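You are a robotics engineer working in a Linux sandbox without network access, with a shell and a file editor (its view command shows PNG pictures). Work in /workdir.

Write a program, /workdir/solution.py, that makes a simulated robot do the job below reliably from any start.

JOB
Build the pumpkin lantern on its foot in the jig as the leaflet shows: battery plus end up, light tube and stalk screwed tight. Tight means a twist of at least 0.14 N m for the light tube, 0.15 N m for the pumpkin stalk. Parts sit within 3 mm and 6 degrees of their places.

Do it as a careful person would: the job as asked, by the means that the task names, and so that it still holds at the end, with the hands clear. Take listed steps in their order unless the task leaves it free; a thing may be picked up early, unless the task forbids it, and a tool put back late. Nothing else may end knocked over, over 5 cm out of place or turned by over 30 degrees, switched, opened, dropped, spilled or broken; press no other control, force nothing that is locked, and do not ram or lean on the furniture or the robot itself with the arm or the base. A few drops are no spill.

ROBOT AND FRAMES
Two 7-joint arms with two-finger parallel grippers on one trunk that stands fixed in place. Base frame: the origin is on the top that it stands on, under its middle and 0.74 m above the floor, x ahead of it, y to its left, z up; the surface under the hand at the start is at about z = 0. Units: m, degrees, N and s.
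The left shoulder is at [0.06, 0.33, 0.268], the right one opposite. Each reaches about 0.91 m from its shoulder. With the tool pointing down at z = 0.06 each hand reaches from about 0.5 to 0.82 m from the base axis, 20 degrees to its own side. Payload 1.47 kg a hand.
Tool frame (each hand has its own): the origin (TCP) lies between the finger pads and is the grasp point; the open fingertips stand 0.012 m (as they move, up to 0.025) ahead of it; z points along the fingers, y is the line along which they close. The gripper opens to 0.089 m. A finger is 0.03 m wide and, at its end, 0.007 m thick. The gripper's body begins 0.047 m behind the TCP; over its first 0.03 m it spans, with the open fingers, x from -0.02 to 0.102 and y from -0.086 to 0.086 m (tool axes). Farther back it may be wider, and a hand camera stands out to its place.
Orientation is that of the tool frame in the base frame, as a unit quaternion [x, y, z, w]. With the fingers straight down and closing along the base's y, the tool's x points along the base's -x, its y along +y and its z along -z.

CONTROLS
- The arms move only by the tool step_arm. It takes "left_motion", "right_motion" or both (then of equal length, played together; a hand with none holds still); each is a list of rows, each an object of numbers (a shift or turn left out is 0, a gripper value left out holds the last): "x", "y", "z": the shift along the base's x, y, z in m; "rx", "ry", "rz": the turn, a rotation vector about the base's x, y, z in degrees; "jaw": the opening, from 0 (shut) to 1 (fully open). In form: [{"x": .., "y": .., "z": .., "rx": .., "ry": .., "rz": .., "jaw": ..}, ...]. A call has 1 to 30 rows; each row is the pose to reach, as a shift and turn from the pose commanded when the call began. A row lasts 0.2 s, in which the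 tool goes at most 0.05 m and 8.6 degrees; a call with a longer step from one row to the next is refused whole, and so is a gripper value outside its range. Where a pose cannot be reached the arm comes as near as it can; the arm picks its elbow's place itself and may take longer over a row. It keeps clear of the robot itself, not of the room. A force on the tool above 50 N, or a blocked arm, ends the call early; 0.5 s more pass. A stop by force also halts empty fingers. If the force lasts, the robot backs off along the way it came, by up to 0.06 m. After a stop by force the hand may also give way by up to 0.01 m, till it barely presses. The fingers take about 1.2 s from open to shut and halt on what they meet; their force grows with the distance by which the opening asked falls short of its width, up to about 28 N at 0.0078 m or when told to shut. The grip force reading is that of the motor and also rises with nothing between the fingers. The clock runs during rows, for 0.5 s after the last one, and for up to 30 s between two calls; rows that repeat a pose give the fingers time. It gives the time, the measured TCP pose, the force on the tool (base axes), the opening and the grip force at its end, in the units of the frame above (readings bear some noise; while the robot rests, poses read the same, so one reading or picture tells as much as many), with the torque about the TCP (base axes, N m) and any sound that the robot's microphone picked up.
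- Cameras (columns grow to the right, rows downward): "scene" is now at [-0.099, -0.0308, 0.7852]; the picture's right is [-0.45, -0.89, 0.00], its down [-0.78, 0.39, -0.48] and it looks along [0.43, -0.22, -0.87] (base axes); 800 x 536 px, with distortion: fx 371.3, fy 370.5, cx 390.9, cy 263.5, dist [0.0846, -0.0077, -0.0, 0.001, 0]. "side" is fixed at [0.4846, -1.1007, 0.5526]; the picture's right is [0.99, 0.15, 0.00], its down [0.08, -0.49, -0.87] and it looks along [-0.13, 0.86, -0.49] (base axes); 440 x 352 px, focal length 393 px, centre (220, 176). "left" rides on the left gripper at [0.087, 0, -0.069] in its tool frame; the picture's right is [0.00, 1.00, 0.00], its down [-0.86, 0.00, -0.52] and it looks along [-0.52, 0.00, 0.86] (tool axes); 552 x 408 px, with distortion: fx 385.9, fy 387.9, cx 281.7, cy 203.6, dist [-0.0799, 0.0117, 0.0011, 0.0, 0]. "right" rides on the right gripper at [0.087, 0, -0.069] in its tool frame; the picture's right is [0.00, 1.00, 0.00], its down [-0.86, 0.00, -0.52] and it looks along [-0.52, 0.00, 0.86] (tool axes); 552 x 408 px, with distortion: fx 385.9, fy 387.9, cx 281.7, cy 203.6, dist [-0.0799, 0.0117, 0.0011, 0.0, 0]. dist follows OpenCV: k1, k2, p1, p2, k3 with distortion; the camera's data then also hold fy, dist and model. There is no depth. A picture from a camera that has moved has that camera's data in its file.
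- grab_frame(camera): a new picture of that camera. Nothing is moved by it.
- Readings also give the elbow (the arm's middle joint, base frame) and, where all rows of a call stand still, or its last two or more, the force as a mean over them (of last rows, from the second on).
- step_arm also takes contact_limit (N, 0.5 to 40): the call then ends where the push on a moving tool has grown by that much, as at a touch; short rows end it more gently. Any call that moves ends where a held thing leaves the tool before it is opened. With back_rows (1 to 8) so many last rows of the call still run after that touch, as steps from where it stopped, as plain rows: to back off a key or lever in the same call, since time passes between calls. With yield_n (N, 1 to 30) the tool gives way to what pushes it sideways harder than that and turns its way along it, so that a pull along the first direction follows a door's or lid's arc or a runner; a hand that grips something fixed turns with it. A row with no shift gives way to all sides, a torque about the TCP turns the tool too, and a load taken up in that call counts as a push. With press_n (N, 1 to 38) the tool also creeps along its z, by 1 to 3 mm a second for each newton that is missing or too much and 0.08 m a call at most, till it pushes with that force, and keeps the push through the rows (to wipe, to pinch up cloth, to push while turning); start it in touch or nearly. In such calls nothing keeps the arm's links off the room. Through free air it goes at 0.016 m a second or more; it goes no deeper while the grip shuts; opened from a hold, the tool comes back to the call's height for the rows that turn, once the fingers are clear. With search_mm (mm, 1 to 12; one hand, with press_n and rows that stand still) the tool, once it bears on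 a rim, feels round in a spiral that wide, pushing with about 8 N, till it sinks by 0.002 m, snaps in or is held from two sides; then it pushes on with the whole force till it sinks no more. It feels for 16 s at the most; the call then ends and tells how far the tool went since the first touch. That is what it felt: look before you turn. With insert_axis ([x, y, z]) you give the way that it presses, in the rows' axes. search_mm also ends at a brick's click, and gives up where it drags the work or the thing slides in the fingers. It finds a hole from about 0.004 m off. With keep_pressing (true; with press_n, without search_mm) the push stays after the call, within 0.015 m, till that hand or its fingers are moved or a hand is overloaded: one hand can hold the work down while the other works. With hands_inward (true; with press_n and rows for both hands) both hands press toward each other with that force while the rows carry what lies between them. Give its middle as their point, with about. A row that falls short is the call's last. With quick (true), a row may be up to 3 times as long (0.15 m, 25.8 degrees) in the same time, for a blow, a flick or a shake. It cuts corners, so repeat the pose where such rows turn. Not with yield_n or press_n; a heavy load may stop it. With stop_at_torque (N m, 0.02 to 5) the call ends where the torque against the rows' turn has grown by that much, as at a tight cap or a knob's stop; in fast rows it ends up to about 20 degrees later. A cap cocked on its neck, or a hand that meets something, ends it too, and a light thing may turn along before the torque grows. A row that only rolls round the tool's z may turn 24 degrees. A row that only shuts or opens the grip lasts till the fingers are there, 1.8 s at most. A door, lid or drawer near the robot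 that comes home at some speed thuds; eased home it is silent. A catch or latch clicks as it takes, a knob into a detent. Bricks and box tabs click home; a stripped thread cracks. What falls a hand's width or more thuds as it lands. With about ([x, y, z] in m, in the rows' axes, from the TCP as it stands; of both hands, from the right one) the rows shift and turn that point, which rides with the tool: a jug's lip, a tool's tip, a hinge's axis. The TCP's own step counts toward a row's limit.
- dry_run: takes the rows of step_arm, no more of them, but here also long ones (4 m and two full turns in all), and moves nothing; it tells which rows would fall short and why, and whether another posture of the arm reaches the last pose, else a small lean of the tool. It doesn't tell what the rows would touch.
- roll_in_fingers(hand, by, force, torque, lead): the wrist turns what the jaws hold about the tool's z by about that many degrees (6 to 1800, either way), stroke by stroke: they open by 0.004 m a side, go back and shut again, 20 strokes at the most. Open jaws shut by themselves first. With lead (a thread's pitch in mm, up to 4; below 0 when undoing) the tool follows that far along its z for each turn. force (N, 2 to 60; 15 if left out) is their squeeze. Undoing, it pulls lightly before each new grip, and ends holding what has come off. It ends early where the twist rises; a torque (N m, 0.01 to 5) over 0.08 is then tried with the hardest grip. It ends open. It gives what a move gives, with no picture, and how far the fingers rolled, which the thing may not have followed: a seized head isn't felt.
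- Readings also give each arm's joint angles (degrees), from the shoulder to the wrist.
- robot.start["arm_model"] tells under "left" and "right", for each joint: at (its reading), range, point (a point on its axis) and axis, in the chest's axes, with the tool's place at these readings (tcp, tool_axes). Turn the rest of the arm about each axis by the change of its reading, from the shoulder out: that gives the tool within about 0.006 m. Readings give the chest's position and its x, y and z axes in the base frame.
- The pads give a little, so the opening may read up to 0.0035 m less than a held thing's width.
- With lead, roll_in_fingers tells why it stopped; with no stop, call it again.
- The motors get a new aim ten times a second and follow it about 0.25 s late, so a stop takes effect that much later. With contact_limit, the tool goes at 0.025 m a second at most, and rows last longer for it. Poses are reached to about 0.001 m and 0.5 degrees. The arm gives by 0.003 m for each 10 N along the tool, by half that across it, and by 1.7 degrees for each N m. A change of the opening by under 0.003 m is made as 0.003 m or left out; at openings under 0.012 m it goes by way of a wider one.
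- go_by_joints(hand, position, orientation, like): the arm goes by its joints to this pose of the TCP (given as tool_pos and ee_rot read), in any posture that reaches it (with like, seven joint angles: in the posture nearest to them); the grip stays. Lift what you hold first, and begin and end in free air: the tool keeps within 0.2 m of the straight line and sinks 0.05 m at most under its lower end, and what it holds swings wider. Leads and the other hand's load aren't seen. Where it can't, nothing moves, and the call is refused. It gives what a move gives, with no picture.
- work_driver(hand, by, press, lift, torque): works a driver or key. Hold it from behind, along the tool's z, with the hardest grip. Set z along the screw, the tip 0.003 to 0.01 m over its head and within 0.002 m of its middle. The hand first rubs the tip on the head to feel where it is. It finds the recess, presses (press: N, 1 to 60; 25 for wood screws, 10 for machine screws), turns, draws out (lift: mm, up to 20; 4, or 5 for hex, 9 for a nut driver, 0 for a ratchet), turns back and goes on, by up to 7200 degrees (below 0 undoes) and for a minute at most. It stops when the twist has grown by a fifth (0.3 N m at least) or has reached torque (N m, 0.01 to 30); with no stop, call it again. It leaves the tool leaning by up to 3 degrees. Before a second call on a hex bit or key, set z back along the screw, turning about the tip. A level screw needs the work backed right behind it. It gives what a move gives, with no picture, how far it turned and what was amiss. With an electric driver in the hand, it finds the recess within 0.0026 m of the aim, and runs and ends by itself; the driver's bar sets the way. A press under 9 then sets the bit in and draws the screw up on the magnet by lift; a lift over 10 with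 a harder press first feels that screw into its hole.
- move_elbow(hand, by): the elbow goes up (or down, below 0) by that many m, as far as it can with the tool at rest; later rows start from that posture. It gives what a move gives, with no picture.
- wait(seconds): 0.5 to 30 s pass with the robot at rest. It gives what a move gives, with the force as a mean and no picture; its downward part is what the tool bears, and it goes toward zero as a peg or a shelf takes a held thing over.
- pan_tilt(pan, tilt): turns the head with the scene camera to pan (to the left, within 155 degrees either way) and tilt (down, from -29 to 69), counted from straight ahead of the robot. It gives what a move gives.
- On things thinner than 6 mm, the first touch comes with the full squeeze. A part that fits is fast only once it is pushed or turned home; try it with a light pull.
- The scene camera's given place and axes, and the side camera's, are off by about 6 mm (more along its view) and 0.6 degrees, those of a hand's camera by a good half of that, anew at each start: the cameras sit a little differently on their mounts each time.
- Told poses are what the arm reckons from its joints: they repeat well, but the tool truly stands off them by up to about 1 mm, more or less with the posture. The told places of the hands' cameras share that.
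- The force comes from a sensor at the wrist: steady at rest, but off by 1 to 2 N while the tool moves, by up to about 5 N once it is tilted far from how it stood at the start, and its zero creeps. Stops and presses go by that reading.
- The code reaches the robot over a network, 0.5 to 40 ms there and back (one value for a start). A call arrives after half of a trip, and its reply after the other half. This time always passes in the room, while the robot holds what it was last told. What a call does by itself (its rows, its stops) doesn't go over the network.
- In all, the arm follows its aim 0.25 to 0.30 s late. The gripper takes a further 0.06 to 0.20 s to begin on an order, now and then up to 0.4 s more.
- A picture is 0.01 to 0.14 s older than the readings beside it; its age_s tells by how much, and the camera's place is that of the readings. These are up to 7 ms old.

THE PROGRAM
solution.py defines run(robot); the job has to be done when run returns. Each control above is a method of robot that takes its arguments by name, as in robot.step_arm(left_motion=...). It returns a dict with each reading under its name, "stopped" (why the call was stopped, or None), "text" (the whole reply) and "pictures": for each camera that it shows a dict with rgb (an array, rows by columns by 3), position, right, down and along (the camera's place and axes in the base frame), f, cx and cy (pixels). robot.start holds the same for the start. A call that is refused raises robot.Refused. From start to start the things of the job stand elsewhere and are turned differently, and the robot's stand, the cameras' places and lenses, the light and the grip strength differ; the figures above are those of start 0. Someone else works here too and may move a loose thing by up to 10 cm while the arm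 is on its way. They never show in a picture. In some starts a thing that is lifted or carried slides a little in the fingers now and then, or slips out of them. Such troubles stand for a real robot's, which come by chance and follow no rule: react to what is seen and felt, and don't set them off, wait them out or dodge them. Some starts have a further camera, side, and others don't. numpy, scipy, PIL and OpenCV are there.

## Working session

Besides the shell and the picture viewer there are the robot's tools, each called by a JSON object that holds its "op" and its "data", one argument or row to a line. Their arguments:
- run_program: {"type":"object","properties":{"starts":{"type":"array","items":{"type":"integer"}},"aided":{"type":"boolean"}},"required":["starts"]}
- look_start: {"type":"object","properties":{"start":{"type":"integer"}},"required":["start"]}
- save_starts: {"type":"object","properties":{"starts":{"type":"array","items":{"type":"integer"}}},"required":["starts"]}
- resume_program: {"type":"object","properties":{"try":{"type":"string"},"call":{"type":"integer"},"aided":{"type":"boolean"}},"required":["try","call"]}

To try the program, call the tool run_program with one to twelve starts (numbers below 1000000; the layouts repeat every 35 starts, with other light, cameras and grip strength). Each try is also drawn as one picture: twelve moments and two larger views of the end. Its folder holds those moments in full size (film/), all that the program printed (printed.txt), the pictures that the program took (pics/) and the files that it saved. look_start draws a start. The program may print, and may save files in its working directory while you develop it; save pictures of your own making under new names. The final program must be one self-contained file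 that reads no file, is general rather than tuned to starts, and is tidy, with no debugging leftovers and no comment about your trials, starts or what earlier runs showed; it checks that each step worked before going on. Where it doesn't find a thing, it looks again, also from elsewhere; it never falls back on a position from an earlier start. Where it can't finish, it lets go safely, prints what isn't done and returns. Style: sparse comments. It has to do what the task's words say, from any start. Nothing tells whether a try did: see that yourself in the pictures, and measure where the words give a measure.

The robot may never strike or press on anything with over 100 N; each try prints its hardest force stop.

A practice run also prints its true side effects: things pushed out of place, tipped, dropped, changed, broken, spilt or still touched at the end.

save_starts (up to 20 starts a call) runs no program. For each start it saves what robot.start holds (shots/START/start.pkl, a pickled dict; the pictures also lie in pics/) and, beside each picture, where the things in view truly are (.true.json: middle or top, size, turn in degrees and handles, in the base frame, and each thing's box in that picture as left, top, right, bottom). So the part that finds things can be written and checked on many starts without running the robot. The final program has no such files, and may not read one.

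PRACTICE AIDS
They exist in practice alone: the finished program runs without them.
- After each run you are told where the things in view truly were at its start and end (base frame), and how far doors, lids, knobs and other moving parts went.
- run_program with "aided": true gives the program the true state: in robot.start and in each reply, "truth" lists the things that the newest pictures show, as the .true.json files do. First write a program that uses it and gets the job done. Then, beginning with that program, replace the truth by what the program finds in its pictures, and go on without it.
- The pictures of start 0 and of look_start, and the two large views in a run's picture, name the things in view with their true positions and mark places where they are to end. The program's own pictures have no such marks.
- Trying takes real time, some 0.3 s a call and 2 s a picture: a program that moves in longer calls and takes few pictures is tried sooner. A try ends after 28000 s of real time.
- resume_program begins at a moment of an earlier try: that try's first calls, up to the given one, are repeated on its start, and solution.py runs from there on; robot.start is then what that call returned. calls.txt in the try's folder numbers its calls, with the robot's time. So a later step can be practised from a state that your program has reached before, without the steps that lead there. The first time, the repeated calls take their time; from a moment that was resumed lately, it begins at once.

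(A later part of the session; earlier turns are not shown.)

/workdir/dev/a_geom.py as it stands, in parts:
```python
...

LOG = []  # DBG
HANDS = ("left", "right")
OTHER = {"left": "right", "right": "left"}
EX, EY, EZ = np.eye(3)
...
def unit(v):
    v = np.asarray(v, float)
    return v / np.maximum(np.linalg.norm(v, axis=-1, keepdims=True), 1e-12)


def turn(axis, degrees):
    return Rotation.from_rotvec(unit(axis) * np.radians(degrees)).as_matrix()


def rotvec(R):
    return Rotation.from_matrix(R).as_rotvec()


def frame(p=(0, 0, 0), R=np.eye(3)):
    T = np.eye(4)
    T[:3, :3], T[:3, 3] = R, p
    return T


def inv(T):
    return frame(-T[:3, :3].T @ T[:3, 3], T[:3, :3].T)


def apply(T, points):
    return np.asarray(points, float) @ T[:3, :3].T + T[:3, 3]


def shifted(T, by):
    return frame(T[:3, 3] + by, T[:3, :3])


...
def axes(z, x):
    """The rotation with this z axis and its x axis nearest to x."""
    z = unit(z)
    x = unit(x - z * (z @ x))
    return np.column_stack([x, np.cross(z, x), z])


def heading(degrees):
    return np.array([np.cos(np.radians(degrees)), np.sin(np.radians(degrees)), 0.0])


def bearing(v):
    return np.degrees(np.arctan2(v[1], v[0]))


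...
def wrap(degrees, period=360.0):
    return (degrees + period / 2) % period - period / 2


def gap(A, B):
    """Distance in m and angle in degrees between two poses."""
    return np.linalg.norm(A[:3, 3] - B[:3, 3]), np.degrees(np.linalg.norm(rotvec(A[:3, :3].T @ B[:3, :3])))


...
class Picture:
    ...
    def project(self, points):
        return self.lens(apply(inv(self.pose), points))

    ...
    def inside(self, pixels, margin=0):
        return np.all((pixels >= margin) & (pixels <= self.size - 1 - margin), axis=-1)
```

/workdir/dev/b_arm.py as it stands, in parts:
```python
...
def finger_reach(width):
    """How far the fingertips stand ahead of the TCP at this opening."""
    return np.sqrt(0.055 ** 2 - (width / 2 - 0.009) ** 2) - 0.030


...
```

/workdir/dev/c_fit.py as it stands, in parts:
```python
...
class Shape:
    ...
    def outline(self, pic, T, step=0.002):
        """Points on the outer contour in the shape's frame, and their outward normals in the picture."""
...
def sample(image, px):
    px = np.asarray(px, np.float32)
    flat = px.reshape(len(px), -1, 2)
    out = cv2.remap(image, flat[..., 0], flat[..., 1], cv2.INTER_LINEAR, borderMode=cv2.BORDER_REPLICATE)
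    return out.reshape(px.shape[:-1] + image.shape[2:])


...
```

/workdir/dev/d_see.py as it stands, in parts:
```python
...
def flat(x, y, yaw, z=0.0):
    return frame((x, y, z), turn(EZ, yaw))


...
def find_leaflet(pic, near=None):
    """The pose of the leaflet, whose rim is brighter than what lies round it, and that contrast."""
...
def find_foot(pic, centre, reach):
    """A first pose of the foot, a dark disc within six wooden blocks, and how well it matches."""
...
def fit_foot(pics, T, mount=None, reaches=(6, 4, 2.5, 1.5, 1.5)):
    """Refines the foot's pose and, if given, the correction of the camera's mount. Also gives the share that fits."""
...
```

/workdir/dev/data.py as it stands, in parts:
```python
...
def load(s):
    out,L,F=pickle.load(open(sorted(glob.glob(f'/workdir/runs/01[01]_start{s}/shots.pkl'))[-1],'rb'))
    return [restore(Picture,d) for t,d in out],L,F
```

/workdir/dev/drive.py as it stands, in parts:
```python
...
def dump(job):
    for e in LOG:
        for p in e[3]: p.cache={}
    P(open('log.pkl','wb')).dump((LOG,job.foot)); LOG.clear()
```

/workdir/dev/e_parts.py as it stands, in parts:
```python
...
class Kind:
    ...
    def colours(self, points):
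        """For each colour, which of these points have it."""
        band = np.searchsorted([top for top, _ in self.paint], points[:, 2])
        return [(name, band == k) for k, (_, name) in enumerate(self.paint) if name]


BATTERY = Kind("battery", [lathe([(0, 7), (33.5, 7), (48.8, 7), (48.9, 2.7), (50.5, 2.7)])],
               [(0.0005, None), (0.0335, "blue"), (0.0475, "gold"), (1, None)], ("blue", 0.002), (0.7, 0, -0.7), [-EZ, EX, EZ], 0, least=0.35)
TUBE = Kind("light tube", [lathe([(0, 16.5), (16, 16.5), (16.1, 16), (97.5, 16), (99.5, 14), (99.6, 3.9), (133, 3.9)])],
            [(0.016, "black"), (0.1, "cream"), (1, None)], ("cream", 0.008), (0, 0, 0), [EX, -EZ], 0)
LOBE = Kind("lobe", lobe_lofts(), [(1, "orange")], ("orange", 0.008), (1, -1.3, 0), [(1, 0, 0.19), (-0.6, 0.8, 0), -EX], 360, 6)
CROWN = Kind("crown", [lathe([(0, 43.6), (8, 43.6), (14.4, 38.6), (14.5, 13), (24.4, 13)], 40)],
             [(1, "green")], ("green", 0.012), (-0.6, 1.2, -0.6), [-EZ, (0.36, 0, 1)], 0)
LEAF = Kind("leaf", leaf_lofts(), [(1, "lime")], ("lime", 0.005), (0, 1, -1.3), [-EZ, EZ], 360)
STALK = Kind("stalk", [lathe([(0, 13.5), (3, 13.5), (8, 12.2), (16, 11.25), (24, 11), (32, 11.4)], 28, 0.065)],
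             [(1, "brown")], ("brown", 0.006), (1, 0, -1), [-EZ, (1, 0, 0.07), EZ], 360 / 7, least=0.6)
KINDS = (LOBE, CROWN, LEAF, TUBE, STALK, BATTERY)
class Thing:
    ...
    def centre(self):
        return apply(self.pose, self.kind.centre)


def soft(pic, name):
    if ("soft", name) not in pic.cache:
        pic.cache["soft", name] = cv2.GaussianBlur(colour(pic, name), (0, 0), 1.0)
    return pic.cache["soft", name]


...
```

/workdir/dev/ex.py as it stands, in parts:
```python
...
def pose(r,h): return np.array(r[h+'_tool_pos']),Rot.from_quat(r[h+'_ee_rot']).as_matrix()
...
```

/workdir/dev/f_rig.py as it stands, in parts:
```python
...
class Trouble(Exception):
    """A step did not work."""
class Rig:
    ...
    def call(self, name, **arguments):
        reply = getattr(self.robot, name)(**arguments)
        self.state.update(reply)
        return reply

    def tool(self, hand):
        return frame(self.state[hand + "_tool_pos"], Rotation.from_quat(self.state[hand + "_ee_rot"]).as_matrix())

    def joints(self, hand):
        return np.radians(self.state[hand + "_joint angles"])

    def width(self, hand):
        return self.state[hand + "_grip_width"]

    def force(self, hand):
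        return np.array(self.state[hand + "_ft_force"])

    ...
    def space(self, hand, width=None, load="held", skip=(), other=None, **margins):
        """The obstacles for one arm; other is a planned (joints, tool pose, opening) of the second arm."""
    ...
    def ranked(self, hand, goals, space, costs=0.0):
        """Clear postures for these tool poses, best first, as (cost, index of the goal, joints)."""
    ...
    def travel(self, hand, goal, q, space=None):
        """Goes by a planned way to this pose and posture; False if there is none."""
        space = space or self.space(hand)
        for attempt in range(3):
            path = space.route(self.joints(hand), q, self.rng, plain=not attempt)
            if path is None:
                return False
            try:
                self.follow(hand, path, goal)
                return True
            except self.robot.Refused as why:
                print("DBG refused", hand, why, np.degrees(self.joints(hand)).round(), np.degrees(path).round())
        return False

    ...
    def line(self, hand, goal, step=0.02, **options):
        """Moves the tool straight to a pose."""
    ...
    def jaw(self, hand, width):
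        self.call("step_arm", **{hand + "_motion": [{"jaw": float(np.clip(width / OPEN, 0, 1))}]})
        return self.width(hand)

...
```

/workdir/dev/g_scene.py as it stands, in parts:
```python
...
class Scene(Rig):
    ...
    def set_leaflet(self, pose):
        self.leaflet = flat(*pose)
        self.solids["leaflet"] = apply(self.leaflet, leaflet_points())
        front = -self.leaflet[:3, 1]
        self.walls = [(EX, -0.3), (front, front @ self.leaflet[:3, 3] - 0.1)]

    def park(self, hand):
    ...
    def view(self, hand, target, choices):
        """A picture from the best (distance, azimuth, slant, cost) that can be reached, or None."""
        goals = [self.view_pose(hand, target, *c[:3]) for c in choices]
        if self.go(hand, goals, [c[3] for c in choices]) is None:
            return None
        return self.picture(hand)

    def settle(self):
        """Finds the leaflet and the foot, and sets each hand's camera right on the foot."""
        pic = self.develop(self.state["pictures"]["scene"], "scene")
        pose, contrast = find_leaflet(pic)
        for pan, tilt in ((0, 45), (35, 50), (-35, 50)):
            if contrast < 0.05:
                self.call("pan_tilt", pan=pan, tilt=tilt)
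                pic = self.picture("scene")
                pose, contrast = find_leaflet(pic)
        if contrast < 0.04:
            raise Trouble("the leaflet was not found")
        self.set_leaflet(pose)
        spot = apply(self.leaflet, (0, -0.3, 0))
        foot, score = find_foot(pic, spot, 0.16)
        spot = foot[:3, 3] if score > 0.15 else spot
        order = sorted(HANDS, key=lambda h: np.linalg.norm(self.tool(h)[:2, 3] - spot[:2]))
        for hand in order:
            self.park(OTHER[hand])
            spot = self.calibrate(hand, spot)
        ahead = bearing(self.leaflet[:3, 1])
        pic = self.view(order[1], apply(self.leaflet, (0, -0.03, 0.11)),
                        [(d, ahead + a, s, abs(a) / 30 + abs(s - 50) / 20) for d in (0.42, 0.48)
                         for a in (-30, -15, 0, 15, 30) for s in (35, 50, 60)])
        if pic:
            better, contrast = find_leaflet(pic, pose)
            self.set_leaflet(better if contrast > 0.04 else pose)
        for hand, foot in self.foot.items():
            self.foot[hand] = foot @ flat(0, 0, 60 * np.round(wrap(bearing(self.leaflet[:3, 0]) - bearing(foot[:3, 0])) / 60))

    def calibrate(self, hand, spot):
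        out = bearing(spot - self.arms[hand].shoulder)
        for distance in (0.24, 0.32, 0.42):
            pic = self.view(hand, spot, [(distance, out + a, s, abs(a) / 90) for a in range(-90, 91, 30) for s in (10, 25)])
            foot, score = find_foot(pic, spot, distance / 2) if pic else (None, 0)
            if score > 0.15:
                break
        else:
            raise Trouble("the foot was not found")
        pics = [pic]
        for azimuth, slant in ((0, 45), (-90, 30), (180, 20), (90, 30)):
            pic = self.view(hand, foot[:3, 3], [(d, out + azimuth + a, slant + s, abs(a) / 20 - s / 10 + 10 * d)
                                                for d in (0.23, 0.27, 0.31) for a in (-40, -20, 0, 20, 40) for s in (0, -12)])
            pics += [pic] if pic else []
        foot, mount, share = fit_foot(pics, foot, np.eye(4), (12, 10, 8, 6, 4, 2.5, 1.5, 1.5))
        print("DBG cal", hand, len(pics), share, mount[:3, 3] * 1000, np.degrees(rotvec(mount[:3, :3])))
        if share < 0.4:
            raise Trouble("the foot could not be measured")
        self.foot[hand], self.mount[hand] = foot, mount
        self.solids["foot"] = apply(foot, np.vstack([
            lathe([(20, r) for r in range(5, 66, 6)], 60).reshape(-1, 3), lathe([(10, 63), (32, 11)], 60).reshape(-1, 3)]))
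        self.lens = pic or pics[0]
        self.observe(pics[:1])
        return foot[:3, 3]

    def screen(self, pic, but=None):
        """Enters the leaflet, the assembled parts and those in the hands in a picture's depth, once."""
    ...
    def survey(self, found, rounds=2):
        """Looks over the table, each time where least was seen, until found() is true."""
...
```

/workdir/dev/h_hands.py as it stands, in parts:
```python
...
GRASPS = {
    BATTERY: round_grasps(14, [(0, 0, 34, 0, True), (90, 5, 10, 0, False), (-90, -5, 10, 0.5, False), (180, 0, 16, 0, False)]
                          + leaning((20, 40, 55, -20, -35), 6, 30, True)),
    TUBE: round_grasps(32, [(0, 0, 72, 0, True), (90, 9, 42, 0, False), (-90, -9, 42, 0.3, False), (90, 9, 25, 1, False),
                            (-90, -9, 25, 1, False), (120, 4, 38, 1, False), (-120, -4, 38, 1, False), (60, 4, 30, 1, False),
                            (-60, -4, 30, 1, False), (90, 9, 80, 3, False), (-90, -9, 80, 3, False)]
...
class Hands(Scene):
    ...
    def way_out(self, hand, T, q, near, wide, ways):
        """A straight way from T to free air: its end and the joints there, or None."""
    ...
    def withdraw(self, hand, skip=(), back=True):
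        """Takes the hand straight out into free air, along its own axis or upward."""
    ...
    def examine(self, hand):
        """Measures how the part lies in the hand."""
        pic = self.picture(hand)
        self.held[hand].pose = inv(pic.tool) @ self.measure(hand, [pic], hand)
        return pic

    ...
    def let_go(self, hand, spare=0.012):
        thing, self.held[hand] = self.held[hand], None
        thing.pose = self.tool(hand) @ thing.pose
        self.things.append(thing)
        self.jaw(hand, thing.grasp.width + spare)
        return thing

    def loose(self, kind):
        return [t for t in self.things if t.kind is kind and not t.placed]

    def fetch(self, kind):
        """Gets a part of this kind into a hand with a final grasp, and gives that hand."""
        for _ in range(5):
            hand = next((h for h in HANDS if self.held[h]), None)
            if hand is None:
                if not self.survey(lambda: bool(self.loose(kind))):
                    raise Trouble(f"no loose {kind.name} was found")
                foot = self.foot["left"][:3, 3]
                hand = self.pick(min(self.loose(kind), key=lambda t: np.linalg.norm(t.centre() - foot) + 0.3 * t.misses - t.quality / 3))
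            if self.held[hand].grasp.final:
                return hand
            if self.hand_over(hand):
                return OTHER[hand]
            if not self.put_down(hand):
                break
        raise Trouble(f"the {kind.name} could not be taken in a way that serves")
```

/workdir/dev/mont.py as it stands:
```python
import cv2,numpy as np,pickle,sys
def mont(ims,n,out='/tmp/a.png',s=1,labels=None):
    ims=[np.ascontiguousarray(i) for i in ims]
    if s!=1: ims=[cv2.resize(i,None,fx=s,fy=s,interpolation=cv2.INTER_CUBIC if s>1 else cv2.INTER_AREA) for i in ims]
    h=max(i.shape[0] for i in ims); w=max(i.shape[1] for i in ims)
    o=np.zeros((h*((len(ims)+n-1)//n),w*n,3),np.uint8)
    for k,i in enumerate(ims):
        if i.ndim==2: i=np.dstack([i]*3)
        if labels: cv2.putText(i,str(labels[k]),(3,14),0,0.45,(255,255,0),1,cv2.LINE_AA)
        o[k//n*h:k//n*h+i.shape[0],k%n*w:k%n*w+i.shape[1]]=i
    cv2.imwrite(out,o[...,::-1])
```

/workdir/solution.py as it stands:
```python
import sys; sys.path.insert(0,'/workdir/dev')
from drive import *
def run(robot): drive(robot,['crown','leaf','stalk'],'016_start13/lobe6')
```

```bash
cd /workdir/dev; cp i_job.py old_job.txt; cat > i_job.py <<'EOF'
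from h_hands import *
#<<<


# ---------------------------------------------------------------- the lantern

ORDER = (BATTERY, TUBE, LOBE, CROWN, LEAF, STALK)
# The height of each part's origin over the foot's underside where it meets a rim, and where it sits.
MEETS = {BATTERY: 0.032, TUBE: 0.032, LOBE: 0.074, CROWN: 0.152, LEAF: 0.152, STALK: 0.152}
SITS = {BATTERY: 0.004, TUBE: 0.0185, LOBE: 0.06, CROWN: 0.107, LEAF: 0.1313, STALK: 0.1393}
# Pitch and length of each thread in mm, and the twist to tighten it with in N m.
THREADS = {TUBE: (2.0, 6.0, 0.21), STALK: (1.25, 7.1, 0.22)}


class Job(Hands):
    """Puts the parts on the foot in the leaflet's order."""

    def placed(self, kind):
        return [t for t in self.things if t.kind is kind and t.placed]

    def due(self):
        return [kind for kind in ORDER if len(self.placed(kind)) < kind.count]

    def places(self, hand, kind):
        """The poses in which a part of this kind may sit next."""
        foot = self.foot[hand] @ flat(0, 0, 0, SITS[kind])
        if kind is not LOBE:
            return [foot @ flat(0, 0, a) for a in range(0, 360, 360 if kind is LEAF else 30)]
        slots = [foot @ flat(0, 0, a) @ flat(SLOT_RADIUS, 0, 0) for a in range(0, 360, 60)]
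        return [T for T in slots if all(gap(T, t.pose)[0] > 0.015 for t in self.placed(LOBE))]

    def bring(self, hand):
        """Carries the part to just over its place, and gives that place."""
        thing = self.held[hand]
        kind = thing.kind
        if kind is LOBE and thing.pose[2, 2] > 0:
            thing.pose = thing.pose @ frame(R=turn(EX, 180))
        self.park(OTHER[hand])
        near = self.space(hand, self.width(hand) + 0.006, None, ("foot", "wood"), margin=-0.001, floor=0.01)
        places = self.places(hand, kind)
        for _, i, q in self.ranked(hand, np.array(places) @ inv(thing.pose), near)[:30]:
            out = self.way_out(hand, places[i] @ inv(thing.pose), q, near, self.space(hand), [EZ])
            if out and self.travel(hand, *out):
                break
        else:
            raise Trouble(f"the {kind.name} cannot be brought to its place")
        self.examine(hand)
        place = places[i]
        if kind not in (LOBE, LEAF):
            place = place @ flat(0, 0, bearing(place[:3, :3].T @ (self.tool(hand) @ thing.pose)[:3, 0]))
        goal = place @ inv(thing.pose)
        self.line(hand, shifted(goal, (out[0][2, 3] - goal[2, 3]) * EZ))
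        if self.line(hand, shifted(goal, (MEETS[kind] - SITS[kind] + 0.004) * EZ), 0.005, contact_limit=5)["stopped"]:
            self.say(hand, "early")  # DBG
            raise Trouble(f"the {kind.name} met something above its place")
        return place

    def insert(self, hand, place):
        """Lowers the part till it sits or meets its thread, and feels for the way where it bears on a rim."""
        kind = self.held[hand].kind
        goal = shifted(place @ inv(self.held[hand].pose), THREADS.get(kind, (0, 0))[1] / 1000 * EZ)
        rim = MEETS[kind] - SITS[kind]
        for k in range(14 if kind is LOBE else 5):
            short = self.tool(hand)[2, 3] - goal[2, 3]
            if k > 1 and kind is LOBE and short > rim / 2:
                aside = 0.001 * np.sqrt(k - 1) * heading(137.5 * k)
                self.line(hand, shifted(goal, aside + (rim + 0.002) * EZ), 0.003)
            elif k % 2 and kind is not LOBE:
                self.call("step_arm", **{hand + "_motion": [{"z": 0}] * 5}, press_n=8, search_mm=2 + k, insert_axis=[0, 0, -1])
                self.say(hand, "felt")  # DBG
            here = self.tool(hand)
            self.line(hand, frame([*here[:2, 3], goal[2, 3] - 0.003], goal[:3, :3]), 0.004, contact_limit=10 if kind is LOBE else 7)
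            self.say(hand, "down", place)  # DBG
            if self.tool(hand)[2, 3] - goal[2, 3] < 0.0025:
                return
        raise Trouble(f"the {kind.name} does not go into its place")

    def say(self, hand, what, place=None):  # DBG
        base = self.foot[hand] if place is None else place  # DBG
        p = (inv(base) @ self.tool(hand) @ (self.held[hand].pose if self.held[hand] else np.eye(4)))[:3, 3]  # DBG
        extra = [l[:110] for l in self.state["text"].split("\n") if not l.startswith(("left_", "right_", "chest", "head", "t:"))]  # DBG
        log(what, hand, p * 1000, "F", self.force(hand), "M", np.array(self.state[hand + "_moment"]), self.width(hand), extra)  # DBG

    def roll(self, hand, kind, degrees):
        """Turns a threaded part by up to so many degrees, below 0 to undo it; True where it stopped before."""
        pitch, _, torque = THREADS[kind]
        for done in range(0, abs(degrees), 720):
            reply = self.call("roll_in_fingers", hand=hand, by=np.sign(degrees).item() * min(720, abs(degrees) - done), force=20,
                              torque=torque if degrees > 0 else 2 * torque, lead=np.sign(degrees).item() * pitch)
            self.say(hand, "roll")  # DBG
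            if reply["stopped"]:
                return True
        return False

    def feel_top(self, hand, top):
        """By how much the shut fingertips find the top of the lantern higher than this point."""
        R = self.tool(hand)[:3, :3]
        goal = frame(top + finger_reach(0) * EZ, axes(-EZ, R[:, 0]))
        self.line(hand, shifted(self.tool(hand), (goal[2, 3] + 0.016 - self.tool(hand)[2, 3]) * EZ), 0.015)
        self.jaw(hand, 0)
        self.line(hand, shifted(goal, -0.005 * EZ), 0.002, contact_limit=3)
        return self.tool(hand)[2, 3] - goal[2, 3]

    def screw(self, hand, place):
        """Screws the part tight and feels that it is down; else takes it off again."""
        thing = self.held[hand]
        kind, here = thing.kind, self.tool(hand)
        pitch, length, _ = THREADS[kind]
        degrees = 360 * int(length / pitch + 3)
        start = here @ thing.pose
        coaxial = frame([*start[:2, 3], start[2, 3] + thing.grasp.pose[2, 3]], axes(-EZ, here[:3, 0]))
        self.held[hand] = None
        if gap(here, coaxial)[0] > 0.002 or gap(here, coaxial)[1] > 2:
            log("recentre", gap(here, coaxial))  # DBG
            self.jaw(hand, thing.grasp.width + 0.008)
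            self.line(hand, coaxial, 0.002)
        thing.pose, thing.placed = place, True
        self.things.append(thing)
        stopped = self.roll(hand, kind, degrees)
        grip = self.tool(hand)
        self.jaw(hand, thing.grasp.width + 0.012)
        proud = self.feel_top(hand, apply(place, kind.shape.vertices[:, 2].max() * EZ))
        log("proud", proud * 1000, stopped, "torque" in self.state["text"])  # DBG
        self.line(hand, shifted(self.tool(hand), 0.01 * EZ))
        if stopped and proud < 0.0025:
            return
        self.jaw(hand, thing.grasp.width + 0.012)
        self.line(hand, grip, 0.005, contact_limit=6)
        self.roll(hand, kind, -degrees)
        self.grip(hand, thing.grasp.width)
        self.things.remove(thing)
        thing.pose, thing.placed, self.held[hand] = inv(self.tool(hand)) @ start, False, thing
        raise Trouble(f"the {kind.name} did not screw down")

    def review(self, hand):
        """Looks at the lantern, and strikes off the parts that do not show in their places."""
        parts = [t for t in self.things if t.placed]
        top = apply(self.foot[hand], 0.6 * max(SITS[t.kind] for t in parts) * EZ)
        tree = {t: cKDTree(np.vstack([apply(u.pose, u.kind.points) for u in parts if u is not t] + [self.solids["foot"]])) for t in parts}
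        out, doubtful = bearing(top - self.arms[hand].shoulder), parts
        for azimuth in (0, 120, 240):
            pic = self.view(hand, top, [(d, out + azimuth + a, s, abs(a) / 60 + abs(s - 20) / 20 + 5 * d)
                                        for d in (0.26, 0.32) for a in range(-180, 180, 30) for s in (12, 20, 30)])
            if pic is None:
                break
            shares = {t: self.showing(pic, t, tree[t]) for t in doubtful}
            log("review", [(t.kind.name, round(float(s), 2)) for t, s in shares.items()])  # DBG
            doubtful = [t for t in doubtful if shares[t] < 0.6]
            if not doubtful:
                return
        if pic:
            self.things = [t for t in self.things if t not in doubtful]
            raise Trouble("not in its place: " + ", ".join(t.kind.name for t in doubtful))

    @staticmethod
    def showing(pic, thing, others):
        """The share of a part's visible surface that has its colour; 1 if it is covered."""
        kind = thing.kind
        points, normals = apply(thing.pose, kind.points), kind.normals @ thing.pose[:3, :3].T
        toward, px = unit(pic.pose[:3, 3] - points), pic.project(points)
        sight = points + np.arange(0.002, 0.12, 0.003)[:, None, None] * toward
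        clear = (((normals * toward).sum(1) > 0.25) & (others.query(sight, distance_upper_bound=0.005)[0].min(0) > 0.0035)
                 & pic.inside(px) & (sample(pic.hidden, px) == 0))
        right = np.concatenate([sample(soft(pic, name), px)[which & clear] for name, which in kind.colours(kind.points)])
        return right.mean() if len(right) > 8 else 1.0

    def add(self, kind):
        hand = self.fetch(kind)
        place = self.bring(hand)
        self.insert(hand, place)
        if kind in THREADS:
            self.screw(hand, place)
        else:
            thing = self.let_go(hand, 0.006)
            thing.pose, thing.placed = place, True
        self.withdraw(hand, self.placed(kind), back=False)
        if kind not in self.due():
            self.review(hand)
        if kind is TUBE:
            self.measure_foot(self.foot[hand][:3, 3])

    def recover(self):
        """Brings both hands back into free air."""
        for hand in sorted(HANDS, key=lambda h: self.held[h] is not None):
            if not self.held[hand] and self.state[hand + "_gripper_force"] > 5:
                self.jaw(hand, self.width(hand) + 0.012)
            self.withdraw(hand, back=not self.held[hand])

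    def attempt(self, step, *arguments):
        """Runs one step and tells whether it worked."""
        try:
            step(*arguments)
            return True
        except Exception as why:
            print(f"{step.__name__}: {why}")
            self.snapshot(step, why)  # DBG
            return False

    def prepare(self):
        self.settle()
        self.survey(lambda: all(sum(t.quality > k.least + 0.15 for t in self.loose(k)) >= k.count for k in KINDS), 1)
        self.floor = 0.075

    def build(self):
        failures = 0 if any(self.attempt(self.prepare) for _ in range(3)) else np.inf
        while self.due() and failures < 7:
            left = sum(not t.placed for t in self.things)  # DBG
            log("=== add", self.due()[0].name, left)  # DBG
            if self.attempt(self.add, self.due()[0]):
                failures = 0
            else:
                failures += 1
                self.attempt(self.recover)
        for hand in HANDS:
            if self.held[hand]:
                self.attempt(self.put_down, hand)
            self.attempt(self.park, hand)
        print("Not done: " + ", ".join(k.name for k in self.due()) if self.due() else "The lantern is built.")


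def run(robot):
    Job(robot).build()
EOF
python3 - <<'EOF'
import re
# logging
s=open('a_geom.py').read()
s=s.replace('LOG = []  # DBG\n','''LOG, NOW = [], [0.0]  # DBG
np.set_printoptions(precision=2, suppress=True, linewidth=200)  # DBG
def log(*a): print(f"[{NOW[0]:.0f}]", *a, file=open("log.txt", "a"))  # DBG
''')
open('a_geom.py','w').write(s)
for f in ('f_rig.py','g_scene.py','h_hands.py'):
    s=open(f).read()
    s=re.sub(r'print\("DBG ([a-z]+)"(.*)\n', r'log("\1"\2  # DBG\n', s)
    open(f,'w').write(s)
s=open('f_rig.py').read()
s=s.replace('''        self.state.update(reply)
        return reply
''','''        self.state.update(reply)
        NOW[0] = self.state["t"]  # DBG
        if reply["stopped"] and "contact_limit" not in arguments: log("stopped", name, reply["stopped"])  # DBG
        if "sound" in reply["text"]: log("sound", [l for l in reply["text"].split("\\n") if "sound" in l])  # DBG
        for hand, thing in self.held.items():
            if thing and self.width(hand) < thing.grasp.width / 2:
                self.held[hand] = None
                raise Trouble(f"the {thing.kind.name} slipped out of the {hand} hand")
        return reply
''')
s=s.replace('''            except self.robot.Refused as why:
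                log("refused"''','''            except self.robot.Refused:
                import sys; why = sys.exc_info()[1]  # DBG
                log("refused"''')
s=s.replace('''np.degrees(path).round())  # DBG
        return False''','''np.degrees(path).round())  # DBG
                continue
        return False''')
open('f_rig.py','w').write(s)
s=open('g_scene.py').read()
old=s[s.index("        order = sorted(HANDS, key=lambda h: np.linalg.norm(self.tool(h)[:2, 3] - spot[:2]))"):s.index("    def calibrate")]
new='''        hand = self.measure_foot(spot)
        ahead = bearing(self.leaflet[:3, 1])
        pic = self.view(hand, apply(self.leaflet, (0, -0.03, 0.11)),
                        [(d, ahead + a, s, abs(a) / 30 + abs(s - 50) / 20) for d in (0.42, 0.48)
                         for a in (-30, -15, 0, 15, 30) for s in (35, 50, 60)])
        if pic:
            better, contrast = find_leaflet(pic, pose)
            self.set_leaflet(better if contrast > 0.04 else pose)

    def measure_foot(self, spot):
        """Has both hands measure the foot, and gives the last of them."""
        for hand in sorted(HANDS, key=lambda h: np.linalg.norm(self.tool(h)[:2, 3] - spot[:2])):
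            self.park(OTHER[hand])
            spot = self.calibrate(hand, spot)
        return hand

'''
s=s.replace(old,new)
s=s.replace('''        foot, mount, share = fit_foot(pics, foot, np.eye(4), (12, 10, 8, 6, 4, 2.5, 1.5, 1.5))
''','''        for each in pics:
            self.screen(each)
        foot, mount, share = fit_foot(pics, foot, self.mount[hand], (12, 10, 8, 6, 4, 2.5, 1.5, 1.5))
''')
s=s.replace('''np.degrees(rotvec(mount[:3, :3])))  # DBG''','''np.degrees(rotvec(mount[:3, :3])), foot[:3, 3] * 1000, bearing(foot[:3, 0]))  # DBG''')
s=s.replace('''        self.foot[hand], self.mount[hand] = foot, mount
''','''        foot = foot @ flat(0, 0, 60 * np.round(wrap(bearing(self.leaflet[:3, 0]) - bearing(foot[:3, 0])) / 60))
        self.foot[hand], self.mount[hand] = foot, mount
''')
s=s.replace('''            foot, score = find_foot(pic, spot, distance / 2) if pic else (None, 0)
''','''            foot, score = (self.foot[hand], 1) if hand in self.foot else find_foot(pic, spot, distance / 2) if pic else (None, 0)
''').replace("            if score > 0.15:\n                break\n        else:","            if pic and score > 0.15:\n                break\n        else:")
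open('g_scene.py','w').write(s)
s=open('h_hands.py').read()
s=s.replace("np.linalg.norm(t.centre() - foot) + 0.3 * t.misses - t.quality / 3","np.linalg.norm(t.centre() - foot) + 0.3 * t.misses - t.quality")
open('h_hands.py','w').write(s)
EOF
grep -n "DBG" f_rig.py g_scene.py h_hands.py | cut -c1-140
cat > build.py <<'EOF'
"""build.py [final]: concatenates the parts into ../solution.py"""
import sys,re
final='final' in sys.argv
out=''
for i,f in enumerate('a_geom b_arm c_fit d_see e_parts f_rig g_scene h_hands i_job'.split()):
    s=open(f'/workdir/dev/{f}.py').read()
    out+=s if i==0 else s.split('#<<<\n',1)[1]
if final:
    out=''.join(l for l in out.splitlines(True) if 'DBG' not in l)
    out=re.sub(r'\n\n\n+(    (def|@))',r'\n\n\1',out)
else:
    out+='\n\n'+open('/workdir/dev/dbg_tail.py').read()
    for a in sys.argv[1:]: out+='\n'+open(a).read()
compile(out,'solution.py','exec')
open('/workdir/solution.py','w').write(out)
print(len(out.splitlines()),'lines')
EOF
cat > dbg_tail.py <<'EOF'
import pickle, traceback, time, copy
OBJ = {('k', k.name): k for k in KINDS}; OBJ.update({('g', k.name, i): g for k in KINDS for i, g in enumerate(GRASPS[k])}); IDS = {id(v): k for k, v in OBJ.items()}
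def plain(o):
    if id(o) in IDS: return ('OBJ', IDS[id(o)])
    if isinstance(o, (Thing, Picture)): return (type(o).__name__, id(o), {k: plain(v) for k, v in o.__dict__.items() if k != 'cache'})
    if isinstance(o, dict): return {k: plain(v) for k, v in o.items()}
    if isinstance(o, list): return [plain(v) for v in o]
    if isinstance(o, tuple): return ('tuple', [plain(v) for v in o])
    return o
def snapshot(job, step, why):
    log('TROUBLE', step.__name__, why, '|', ' < '.join(f'{f.name}:{f.lineno}' for f in traceback.extract_tb(why.__traceback__)[:0:-1]) if why else '')
    d = {k: v for k, v in job.__dict__.items() if k not in ('robot', 'cells', 'arms', 'state')}
    d['state'] = {k: v for k, v in job.state.items() if k != 'pictures'}
    d['LOG'] = LOG[-6:] if why else LOG
    pickle.dump(plain(d), open(f'snap_{NOW[0]:04.0f}.pkl' if why else 'end.pkl', 'wb'))
Job.snapshot = snapshot
def run(robot):
    job = Job(robot); job.build()
    log('cpu', time.process_time()); LOG.clear(); snapshot(job, run, None)
EOF
cat > off.py <<'EOF'
import sys; sys.path.insert(0,'/workdir/dev')
import os; os.chdir('/tmp')
import pickle,glob,re
from i_job import *
import a_geom
from mont import mont
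OBJ={('k',k.name):k for k in KINDS}; OBJ.update({('g',k.name,i):g for k in KINDS for i,g in enumerate(GRASPS[k])})
def rich(o,seen):
    if isinstance(o,tuple):
        if o[0]=='OBJ': return OBJ.get(o[1])
        if o[0]=='tuple': return tuple(rich(v,seen) for v in o[1])
        if o[1] not in seen:
            c={'Thing':Thing,'Picture':Picture}[o[0]]; x=seen[o[1]]=c.__new__(c); x.__dict__.update(rich(o[2],seen))
            if c is Picture: x.cache={}
        return seen[o[1]]
    if isinstance(o,dict): return {k:rich(v,seen) for k,v in o.items()}
    if isinstance(o,list): return [rich(v,seen) for v in o]
    return o
class R: Refused=KeyError
def offline(run,snap=None):
    fs=sorted(glob.glob(f'/workdir/runs/{run}/snap_*.pkl'))
    f=f'/workdir/runs/{run}/end.pkl' if snap=='end' else fs[0] if snap is None else min(fs,key=lambda f:abs(int(f[-8:-4])-snap))
    d=rich(pickle.load(open(f,'rb')),{})
    r=R(); r.start=dict(d['state']); r.start['pictures']=pickle.load(open('/workdir/shots/0/start.pkl','rb'))['pictures']
    j=Job(r); j.__dict__.update(d); return j
def draw(kind,pic,T,size=330):
    pts,n=kind.shape.outline(pic,T,0.001); px=pic.project(apply(T,pts)) if len(pts) else pic.size[None]/2
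    w=int(min(np.ptp(px,axis=0).max()/2+22,260)); c=(px.min(0)/2+px.max(0)/2).astype(int)-w; s=size/(2*w)
    im=(255*(pic.rgb/255.)**0.7).astype(np.uint8); cv2.drawContours(im,cv2.findContours(pic.hidden,cv2.RETR_LIST,cv2.CHAIN_APPROX_NONE)[0],-1,(160,0,160))
    im=cv2.warpAffine(im,np.array([[s,0,(0.5-c[0])*s-.5],[0,s,(0.5-c[1])*s-.5]]),(size,size),flags=cv2.INTER_CUBIC)
    for q in (px-c+.5)*s-.5: cv2.circle(im,tuple(np.round(q).astype(int)),0,(0,255,255))
    return im
def fits(j,n=4):
    ims=[];lab=[]
    for tag,t,kind,pics,T,*_ in j.LOG[-n:]:
        for p in pics if tag=='pick' else pics[-1:]: ims.append(draw(kind,p,T)); lab.append(f'{tag} {t:.0f} {p.hand}')
    mont(ims,4,labels=lab)
if __name__=='__main__':
    j=offline(sys.argv[1],int(sys.argv[2]) if len(sys.argv)>2 else None); fits(j,int(sys.argv[3]) if len(sys.argv)>3 else 4)
    for t in j.things: print(t.kind.name,t.centre(),f'q{t.quality:.2f} s{t.shown:.2f}',t.placed,t.misses)
EOF
python3 build.py final && python3 -m pyflakes ../solution.py; python3 build.py
```

```text
f_rig.py:30:        NOW[0] = self.state["t"]  # DBG
f_rig.py:31:        if reply["stopped"] and "contact_limit" not in arguments: log("stopped", name, reply["stopped"])  # DBG
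f_rig.py:32:        if "sound" in reply["text"]: log("sound", [l for l in reply["text"].split("\n") if "sound" in l])  # DBG
f_rig.py:125:                import sys; why = sys.exc_info()[1]  # DBG
f_rig.py:126:                log("refused", hand, why, np.degrees(self.joints(hand)).round(), np.degrees(path).round())  # DBG
f_rig.py:141:            if np.abs(self.joints(hand) - path[0]).max() > 0.35: log("posture", np.degrees(self.joints(hand)).round(), np.degre
g_scene.py:86:        log("cal", hand, len(pics), share, mount[:3, 3] * 1000, np.degrees(rotvec(mount[:3, :3])), foot[:3, 3] * 1000, bearing
h_hands.py:157:        log("grip", hand, got, self.state[hand + "_gripper_force"])  # DBG
h_hands.py:201:            LOG.append(("pick", self.state["t"], kind, list(pics), thing.pose, None, None, None))  # DBG
h_hands.py:206:                log("pick", kind.name, hand, f"q{thing.quality:.2f} d{distance * 1000:.1f} a{degrees:.1f} tilt{angle(goal[:3,
h_hands.py:246:        d = inv(about) @ seen.pose @ inv(thing.pose)  # DBG
h_hands.py:247:        LOG.append(("held", self.state["t"], kind, list(pics), seen.pose, about, about @ thing.pose, sigma))  # DBG
h_hands.py:248:        log("held", kind.name, hand, holder, f"q{seen.quality:.2f} s{seen.shown:.2f}", d[:3, 3] * 1000, np.degrees(rotvec(d[:
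h_hands.py:317:        log("forces", self.force(giver), self.force(taker))  # DBG
1860 lines
1914 lines
python3.13: No module named pyflakes
```

{"op": "run_program", "data": {
  "starts": [0,3,4]
}}

```text
start 0: the program ran to its end; ended at 226 s after 146 calls; force stops 0; side effects: pk foot was pushed out of place; picture: runs/018_start0/film.png
truly, at the start (base frame, m): battery middle [0.228, 0.014, 0.025], turned -60.0 degrees; pumpkin lobe middle [0.181, -0.192, 0.019], turned -117.0 degrees; pumpkin lobe middle [0.262, -0.363, 0.019], turned 27.0 degrees; pumpkin lobe middle [0.389, -0.054, 0.019], turned 11.0 degrees; pumpkin lobe middle [0.422, -0.305, 0.019], turned 82.0 degrees; pumpkin lobe middle [0.486, -0.251, 0.019], turned 116.0 degrees; pumpkin lobe middle [0.548, -0.093, 0.019], turned 54.0 degrees; pumpkin crown middle [0.166, 0.066, 0.012], turned 125.0 degrees; pumpkin leaf middle [0.605, -0.524, 0.004], turned -19.0 degrees; light tube middle [0.578, -0.358, 0.016], turned -61.0 degrees; pumpkin stalk middle [0.782, -0.235, 0.016], turned -160.0 degrees; lantern foot middle [0.375, -0.191, 0.016], turned -45.0 degrees; lantern leaflet middle [0.628, 0.026, 0.133], turned -49.0 degrees
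truly, at the end (base frame, m): battery middle [0.249, 0.233, 0.029], turned 36.0 degrees; pumpkin lobe middle [0.181, -0.192, 0.019], turned -117.0 degrees; pumpkin lobe middle [0.262, -0.363, 0.019], turned 27.0 degrees; pumpkin lobe middle [0.389, -0.054, 0.019], turned 11.0 degrees; pumpkin lobe middle [0.422, -0.305, 0.019], turned 82.0 degrees; pumpkin lobe middle [0.486, -0.251, 0.019], turned 116.0 degrees; pumpkin lobe middle [0.548, -0.093, 0.019], turned 54.0 degrees; pumpkin crown middle [0.166, 0.066, 0.012], turned 125.0 degrees; pumpkin leaf middle [0.605, -0.524, 0.004], turned -19.0 degrees; light tube middle [0.249, 0.234, 0.091], turned -83.0 degrees; pumpkin stalk middle [0.782, -0.235, 0.016], turned -160.0 degrees; lantern foot middle [0.249, 0.234, 0.016], turned 125.0 degrees
add: the light tube does not go into its place
add: the light tube met something above its place
add: the light tube met something above its place
add: the light tube met something above its place
add: the light tube met something above its place
add: the light tube is not seen in the left hand
add: the light tube is not seen in the left hand
Not done: light tube, lobe, crown, leaf, stalk

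start 3: the program ran to its end; ended at 1153 s after 724 calls; force stops 0; side effects: none; picture: runs/018_start3/film.png
truly, at the start (base frame, m): battery middle [0.406, -0.057, 0.025], turned 105.0 degrees; pumpkin lobe middle [0.429, -0.284, 0.019], turned -84.0 degrees; pumpkin lobe middle [0.337, -0.071, 0.019], turned -175.0 degrees; pumpkin lobe middle [0.483, -0.116, 0.019], turned -47.0 degrees; pumpkin lobe middle [0.785, -0.39, 0.019], turned 146.0 degrees; pumpkin lobe middle [0.488, -0.461, 0.019], turned -46.0 degrees; pumpkin lobe middle [0.503, -0.213, 0.019], turned -41.0 degrees; pumpkin crown middle [0.137, -0.229, 0.012], turned 132.0 degrees; pumpkin leaf middle [0.56, -0.441, 0.004], turned -42.0 degrees; light tube middle [0.34, -0.366, 0.016], turned -141.0 degrees; pumpkin stalk middle [0.618, -0.311, 0.016], turned -88.0 degrees; lantern leaflet middle [0.592, 0.043, 0.133], turned -46.0 degrees; lantern foot middle [0.375, -0.191, 0.016], turned -45.0 degrees
truly, at the end (base frame, m): battery middle [0.375, -0.191, 0.029], turned 92.0 degrees; pumpkin lobe middle [0.386, -0.145, 0.06], turned 76.0 degrees; pumpkin lobe middle [0.341, -0.158, 0.06], turned 136.0 degrees; pumpkin lobe middle [0.42, -0.177, 0.06], turned 16.0 degrees; pumpkin lobe middle [0.364, -0.236, 0.06], turned -104.0 degrees; pumpkin lobe middle [0.409, -0.223, 0.06], turned -44.0 degrees; pumpkin lobe middle [0.33, -0.204, 0.06], turned -164.0 degrees; pumpkin crown middle [0.136, -0.229, 0.012], turned 132.0 degrees; pumpkin leaf middle [0.56, -0.441, 0.004], turned -42.0 degrees; light tube middle [0.375, -0.191, 0.085], turned 161.0 degrees; pumpkin stalk middle [0.618, -0.311, 0.016], turned -88.0 degrees; lantern foot middle [0.375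, -0.191, 0.016], turned -44.0 degrees
add: not in its place: light tube
add: not in its place: light tube
add: no loose light tube was found
add: no loose light tube was found
add: no loose light tube was found
add: the light tube is not where it was
add: the light tube is not where it was
add: no loose light tube was found
Not done: light tube, crown, leaf, stalk

start 4: the program ran to its end; ended at 733 s after 450 calls; force stops 0; side effects: pk lobe is still touched; picture: runs/018_start4/film.png
truly, at the start (base frame, m): battery middle [0.359, 0.215, 0.025], turned 6.0 degrees; pumpkin lobe middle [0.192, 0.048, 0.019], turned -19.0 degrees; pumpkin lobe middle [0.141, 0.166, 0.019], turned 11.0 degrees; pumpkin lobe middle [0.472, -0.256, 0.019], turned -75.0 degrees; pumpkin lobe middle [0.289, -0.082, 0.019], turned -19.0 degrees; pumpkin lobe middle [0.198, -0.261, 0.019], turned 68.0 degrees; pumpkin lobe middle [0.384, -0.094, 0.019], turned -80.0 degrees; pumpkin crown middle [0.492, 0.124, 0.012], turned 125.0 degrees; pumpkin leaf middle [0.394, -0.459, 0.004], turned 25.0 degrees; light tube middle [0.398, -0.574, 0.016], turned -49.0 degrees; pumpkin stalk middle [0.22, -0.485, 0.016], turned 54.0 degrees; lantern foot middle [0.33, -0.2, 0.016], turned -90.0 degrees; lantern leaflet middle [0.653, -0.193, 0.133], turned -87.0 degrees
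truly, at the end (base frame, m): battery middle [0.329, -0.2, 0.029], turned -54.0 degrees; pumpkin lobe middle [0.289, -0.177, 0.06], turned 151.0 degrees; pumpkin lobe middle [0.288, 0.438, 0.232], turned -134.0 degrees; pumpkin lobe middle [0.371, -0.223, 0.06], turned -29.0 degrees; pumpkin lobe middle [0.37, -0.177, 0.06], turned 31.0 degrees; pumpkin lobe middle [0.331, -0.247, 0.06], turned -89.0 degrees; pumpkin lobe middle [0.329, -0.153, 0.06], turned 91.0 degrees; pumpkin crown middle [0.492, 0.124, 0.012], turned 125.0 degrees; pumpkin leaf middle [0.394, -0.459, 0.004], turned 25.0 degrees; light tube middle [0.33, -0.2, 0.085], turned 126.0 degrees; pumpkin stalk middle [0.22, -0.485, 0.016], turned 54.0 degrees; lantern foot middle [0.33, -0.2, 0.016], turned -89.0 degrees
add: the lobe met something above its place
add: the lobe is not seen in the left hand
add: the lobe is not seen in the left hand
add: the lobe is not seen in the left hand
add: the lobe is not seen in the left hand
add: the lobe is not seen in the left hand
add: the lobe is not seen in the left hand
Not done: lobe, crown, leaf, stalk
```

```bash
cd /workdir/runs; cut -c1-230 018_start0/log.txt; grep -c grab 018_start*/calls.txt; tail -qn1 018_start*/log.txt; ls -la --time-style=full-iso 018_start*/film.png 018_start*/pics/00[01]_left.png| cut -c30-
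```

```text
[23] cal left 5 0.9194078947368421 [-1.21 -3.19 -2.58] [ 0.06 -0.02  0.  ] [ 374.33 -191.23   -0.03] 15.173380129393976
[47] cal right 5 0.9728813559322034 [ 7.21 -1.6  -7.43] [-0.04 -0.55  0.11] [ 374.48 -191.66   -0.01] 14.833530825827186
[66] === add battery 11
[79] pick battery right q0.67 d3.2 a0.0 tilt0 w0.014 True [0.23 0.01 0.02]
[83] grip right 0.0134 27.9
[87] held battery right right q0.74 s0.86 [-0.93  0.46 -1.53] [-0.2   0.48 -0.11]
[93] down right [ 0.51  0.55 -2.44] F [ 0.  -0.5 -0.3] M [ 0.04  0.02 -0.01] 0.0134 ["right joints allow a turn about the tool's z of: [230.0, -120.0]"]
[100] review [('battery', 0.8)]
[100] === add light tube 10
[111] pick light tube right q0.83 d1.6 a0.4 tilt0 w0.032 False [ 0.59 -0.35  0.01]
[115] grip right 0.0323 28.0
[125] held light tube left right q0.78 s0.84 [-0.77  0.66  0.66] [ 0.22 -2.83  0.49]
[128] held light tube left right q0.82 s0.90 [-1.12  0.09 -2.73] [-0.57 -0.56  0.29]
[131] grip left 0.032 27.9
[131] forces [-1.4 -1.7  0.5] [0.4 0.3 0. ]
[139] held light tube left left q0.45 s0.97 [ 1.16 -0.72 -2.82] [ -0.26  -0.76 -10.64]
[144] down left [-0.93 -0.04  9.49] F [-1.1 -0.6  0.3] M [-0.04  0.07 -0.01] 0.032 ["left joints allow a turn about the tool's z of: [90.0, -310.0]", 'stopped in row 4 (left hand): the force on the tool changed by as much as was a
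[161] felt left [ 0.   0.2 28.4] F [-4.2 -0.9  7.7] M [ 0.19  0.18 -0.01] 0.032 ["left joints allow a turn about the tool's z of: [90.0, -310.0]", 'the left tool went since the first touch: [0.0011, 0.0009, 0.0005]']
[162] down left [ 0.   -0.48  9.4 ] F [-0.8 -0.1  0.5] M [0.   0.06 0.01] 0.032 ["left joints allow a turn about the tool's z of: [90.0, -310.0]", 'stopped in row 2 (left hand): the force on the tool changed by as much as was aske
[164] down left [-0.27 -0.35  9.3 ] F [-0.7 -0.2  0.9] M [ 0.03  0.02 -0.01] 0.032 ["left joints allow a turn about the tool's z of: [90.0, -310.0]", 'stopped in row 2 (left hand): the force on the tool changed by as much as was a
[181] felt left [-0.27 -1.43 27.49] F [2.5 0.7 6.7] M [ 0.35  0.04 -0.04] 0.032 ["left joints allow a turn about the tool's z of: [100.0, -310.0]", 'the left tool went since the first touch: [-0.0011, -0.0005, -0.0003]']
[182] down left [-1.54 -0.29  8.99] F [0.2 0.6 0.5] M [-0.04  0.07 -0.02] 0.032 ["left joints allow a turn about the tool's z of: [90.0, -310.0]", 'stopped in row 2 (left hand): the force on the tool changed by as much as was aske
[183] down left [-1.49 -0.65  8.99] F [0.1 0.6 0.4] M [-0.03  0.05 -0.01] 0.032 ["left joints allow a turn about the tool's z of: [90.0, -310.0]", 'stopped in row 2 (left hand): the force on the tool changed by as much as was aske
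[183] TROUBLE add the light tube does not go into its place | insert:1747 < add:1841
[185] === add light tube 9
[187] held light tube left left q0.47 s0.90 [-5.17 -2.61 -3.71] [-2.27 -0.39  6.75]
[190] early left [ 1.07 -0.14 43.99] F [ 0.1 -0.3 -0.7] M [0.1  0.09 0.  ] 0.032 ["left joints allow a turn about the tool's z of: [90.0, -320.0]", 'stopped in row 10 (left hand): the force on the tool changed by as much as was as
[190] TROUBLE add the light tube met something above its place | bring:1726 < add:1840
[192] === add light tube 9
[194] held light tube left left q0.40 s0.89 [-1.01  0.01 -0.99] [ 0.11  1.43 -0.06]
[197] early left [ 0.4   0.39 45.41] F [ 0.5 -0.2 -1.5] M [ 0.03  0.03 -0.01] 0.032 ["left joints allow a turn about the tool's z of: [90.0, -310.0]", 'stopped in row 9 (left hand): the force on the tool changed by as much as was 
[197] TROUBLE add the light tube met something above its place | bring:1726 < add:1840
[198] === add light tube 9
[200] held light tube left left q0.38 s0.89 [-1.94  0.04 -2.8 ] [-0.27  2.44 -0.93]
[203] early left [ 0.01 -0.21 49.14] F [ 0.8 -0.4 -0.4] M [-0.02  0.11 -0.01] 0.032 ["left joints allow a turn about the tool's z of: [90.0, -310.0]", 'stopped in row 9 (left hand): the force on the tool changed by as much as was 
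[203] TROUBLE add the light tube met something above its place | bring:1726 < add:1840
[205] === add light tube 9
[206] held light tube left left q0.42 s0.84 [-1.82  0.08 -0.83] [-0.03  1.9  -0.41]
[210] early left [-0.2  -0.05 50.02] F [ 0.4 -0.2 -1.6] M [ 0.01  0.04 -0.01] 0.032 ["left joints allow a turn about the tool's z of: [80.0, -310.0]", 'stopped in row 8 (left hand): the force on the tool changed by as much as was 
[210] TROUBLE add the light tube met something above its place | bring:1726 < add:1840
[211] === add light tube 9
[213] held light tube left left q0.30 s0.83 [-1.71 -0.2   0.46] [-0.17  1.18  2.59]
[213] TROUBLE add the light tube is not seen in the left hand | measure:1545 < examine:1551 < bring:1718 < add:1840
[213] === add light tube 9
[215] held light tube left left q0.30 s0.84 [-1.66 -0.18  0.85] [-0.21  1.01  1.87]
[215] TROUBLE add the light tube is not seen in the left hand | measure:1545 < examine:1551 < bring:1718 < add:1840
[219] held light tube left left q0.52 s0.88 [ 4.06  0.95 10.98] [-1.18 -7.08  6.4 ]
[226] cpu 24.369677871
[226] TROUBLE run None | 
018_start0/calls.txt:30
018_start3/calls.txt:148
018_start4/calls.txt:77
[226] TROUBLE run None | 
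[1153] TROUBLE run None | 
[733] TROUBLE run None | 
677 1970-01-01 00:00:00.000000000 +0000 018_start0/film.png
696 1970-01-01 00:00:00.000000000 +0000 018_start0/pics/000_left.png
502 1970-01-01 00:00:00.000000000 +0000 018_start3/film.png
232 1970-01-01 00:00:00.000000000 +0000 018_start3/pics/000_left.png
569 1970-01-01 00:00:00.000000000 +0000 018_start4/film.png
060 1970-01-01 00:00:00.000000000 +0000 018_start4/pics/000_left.png
```

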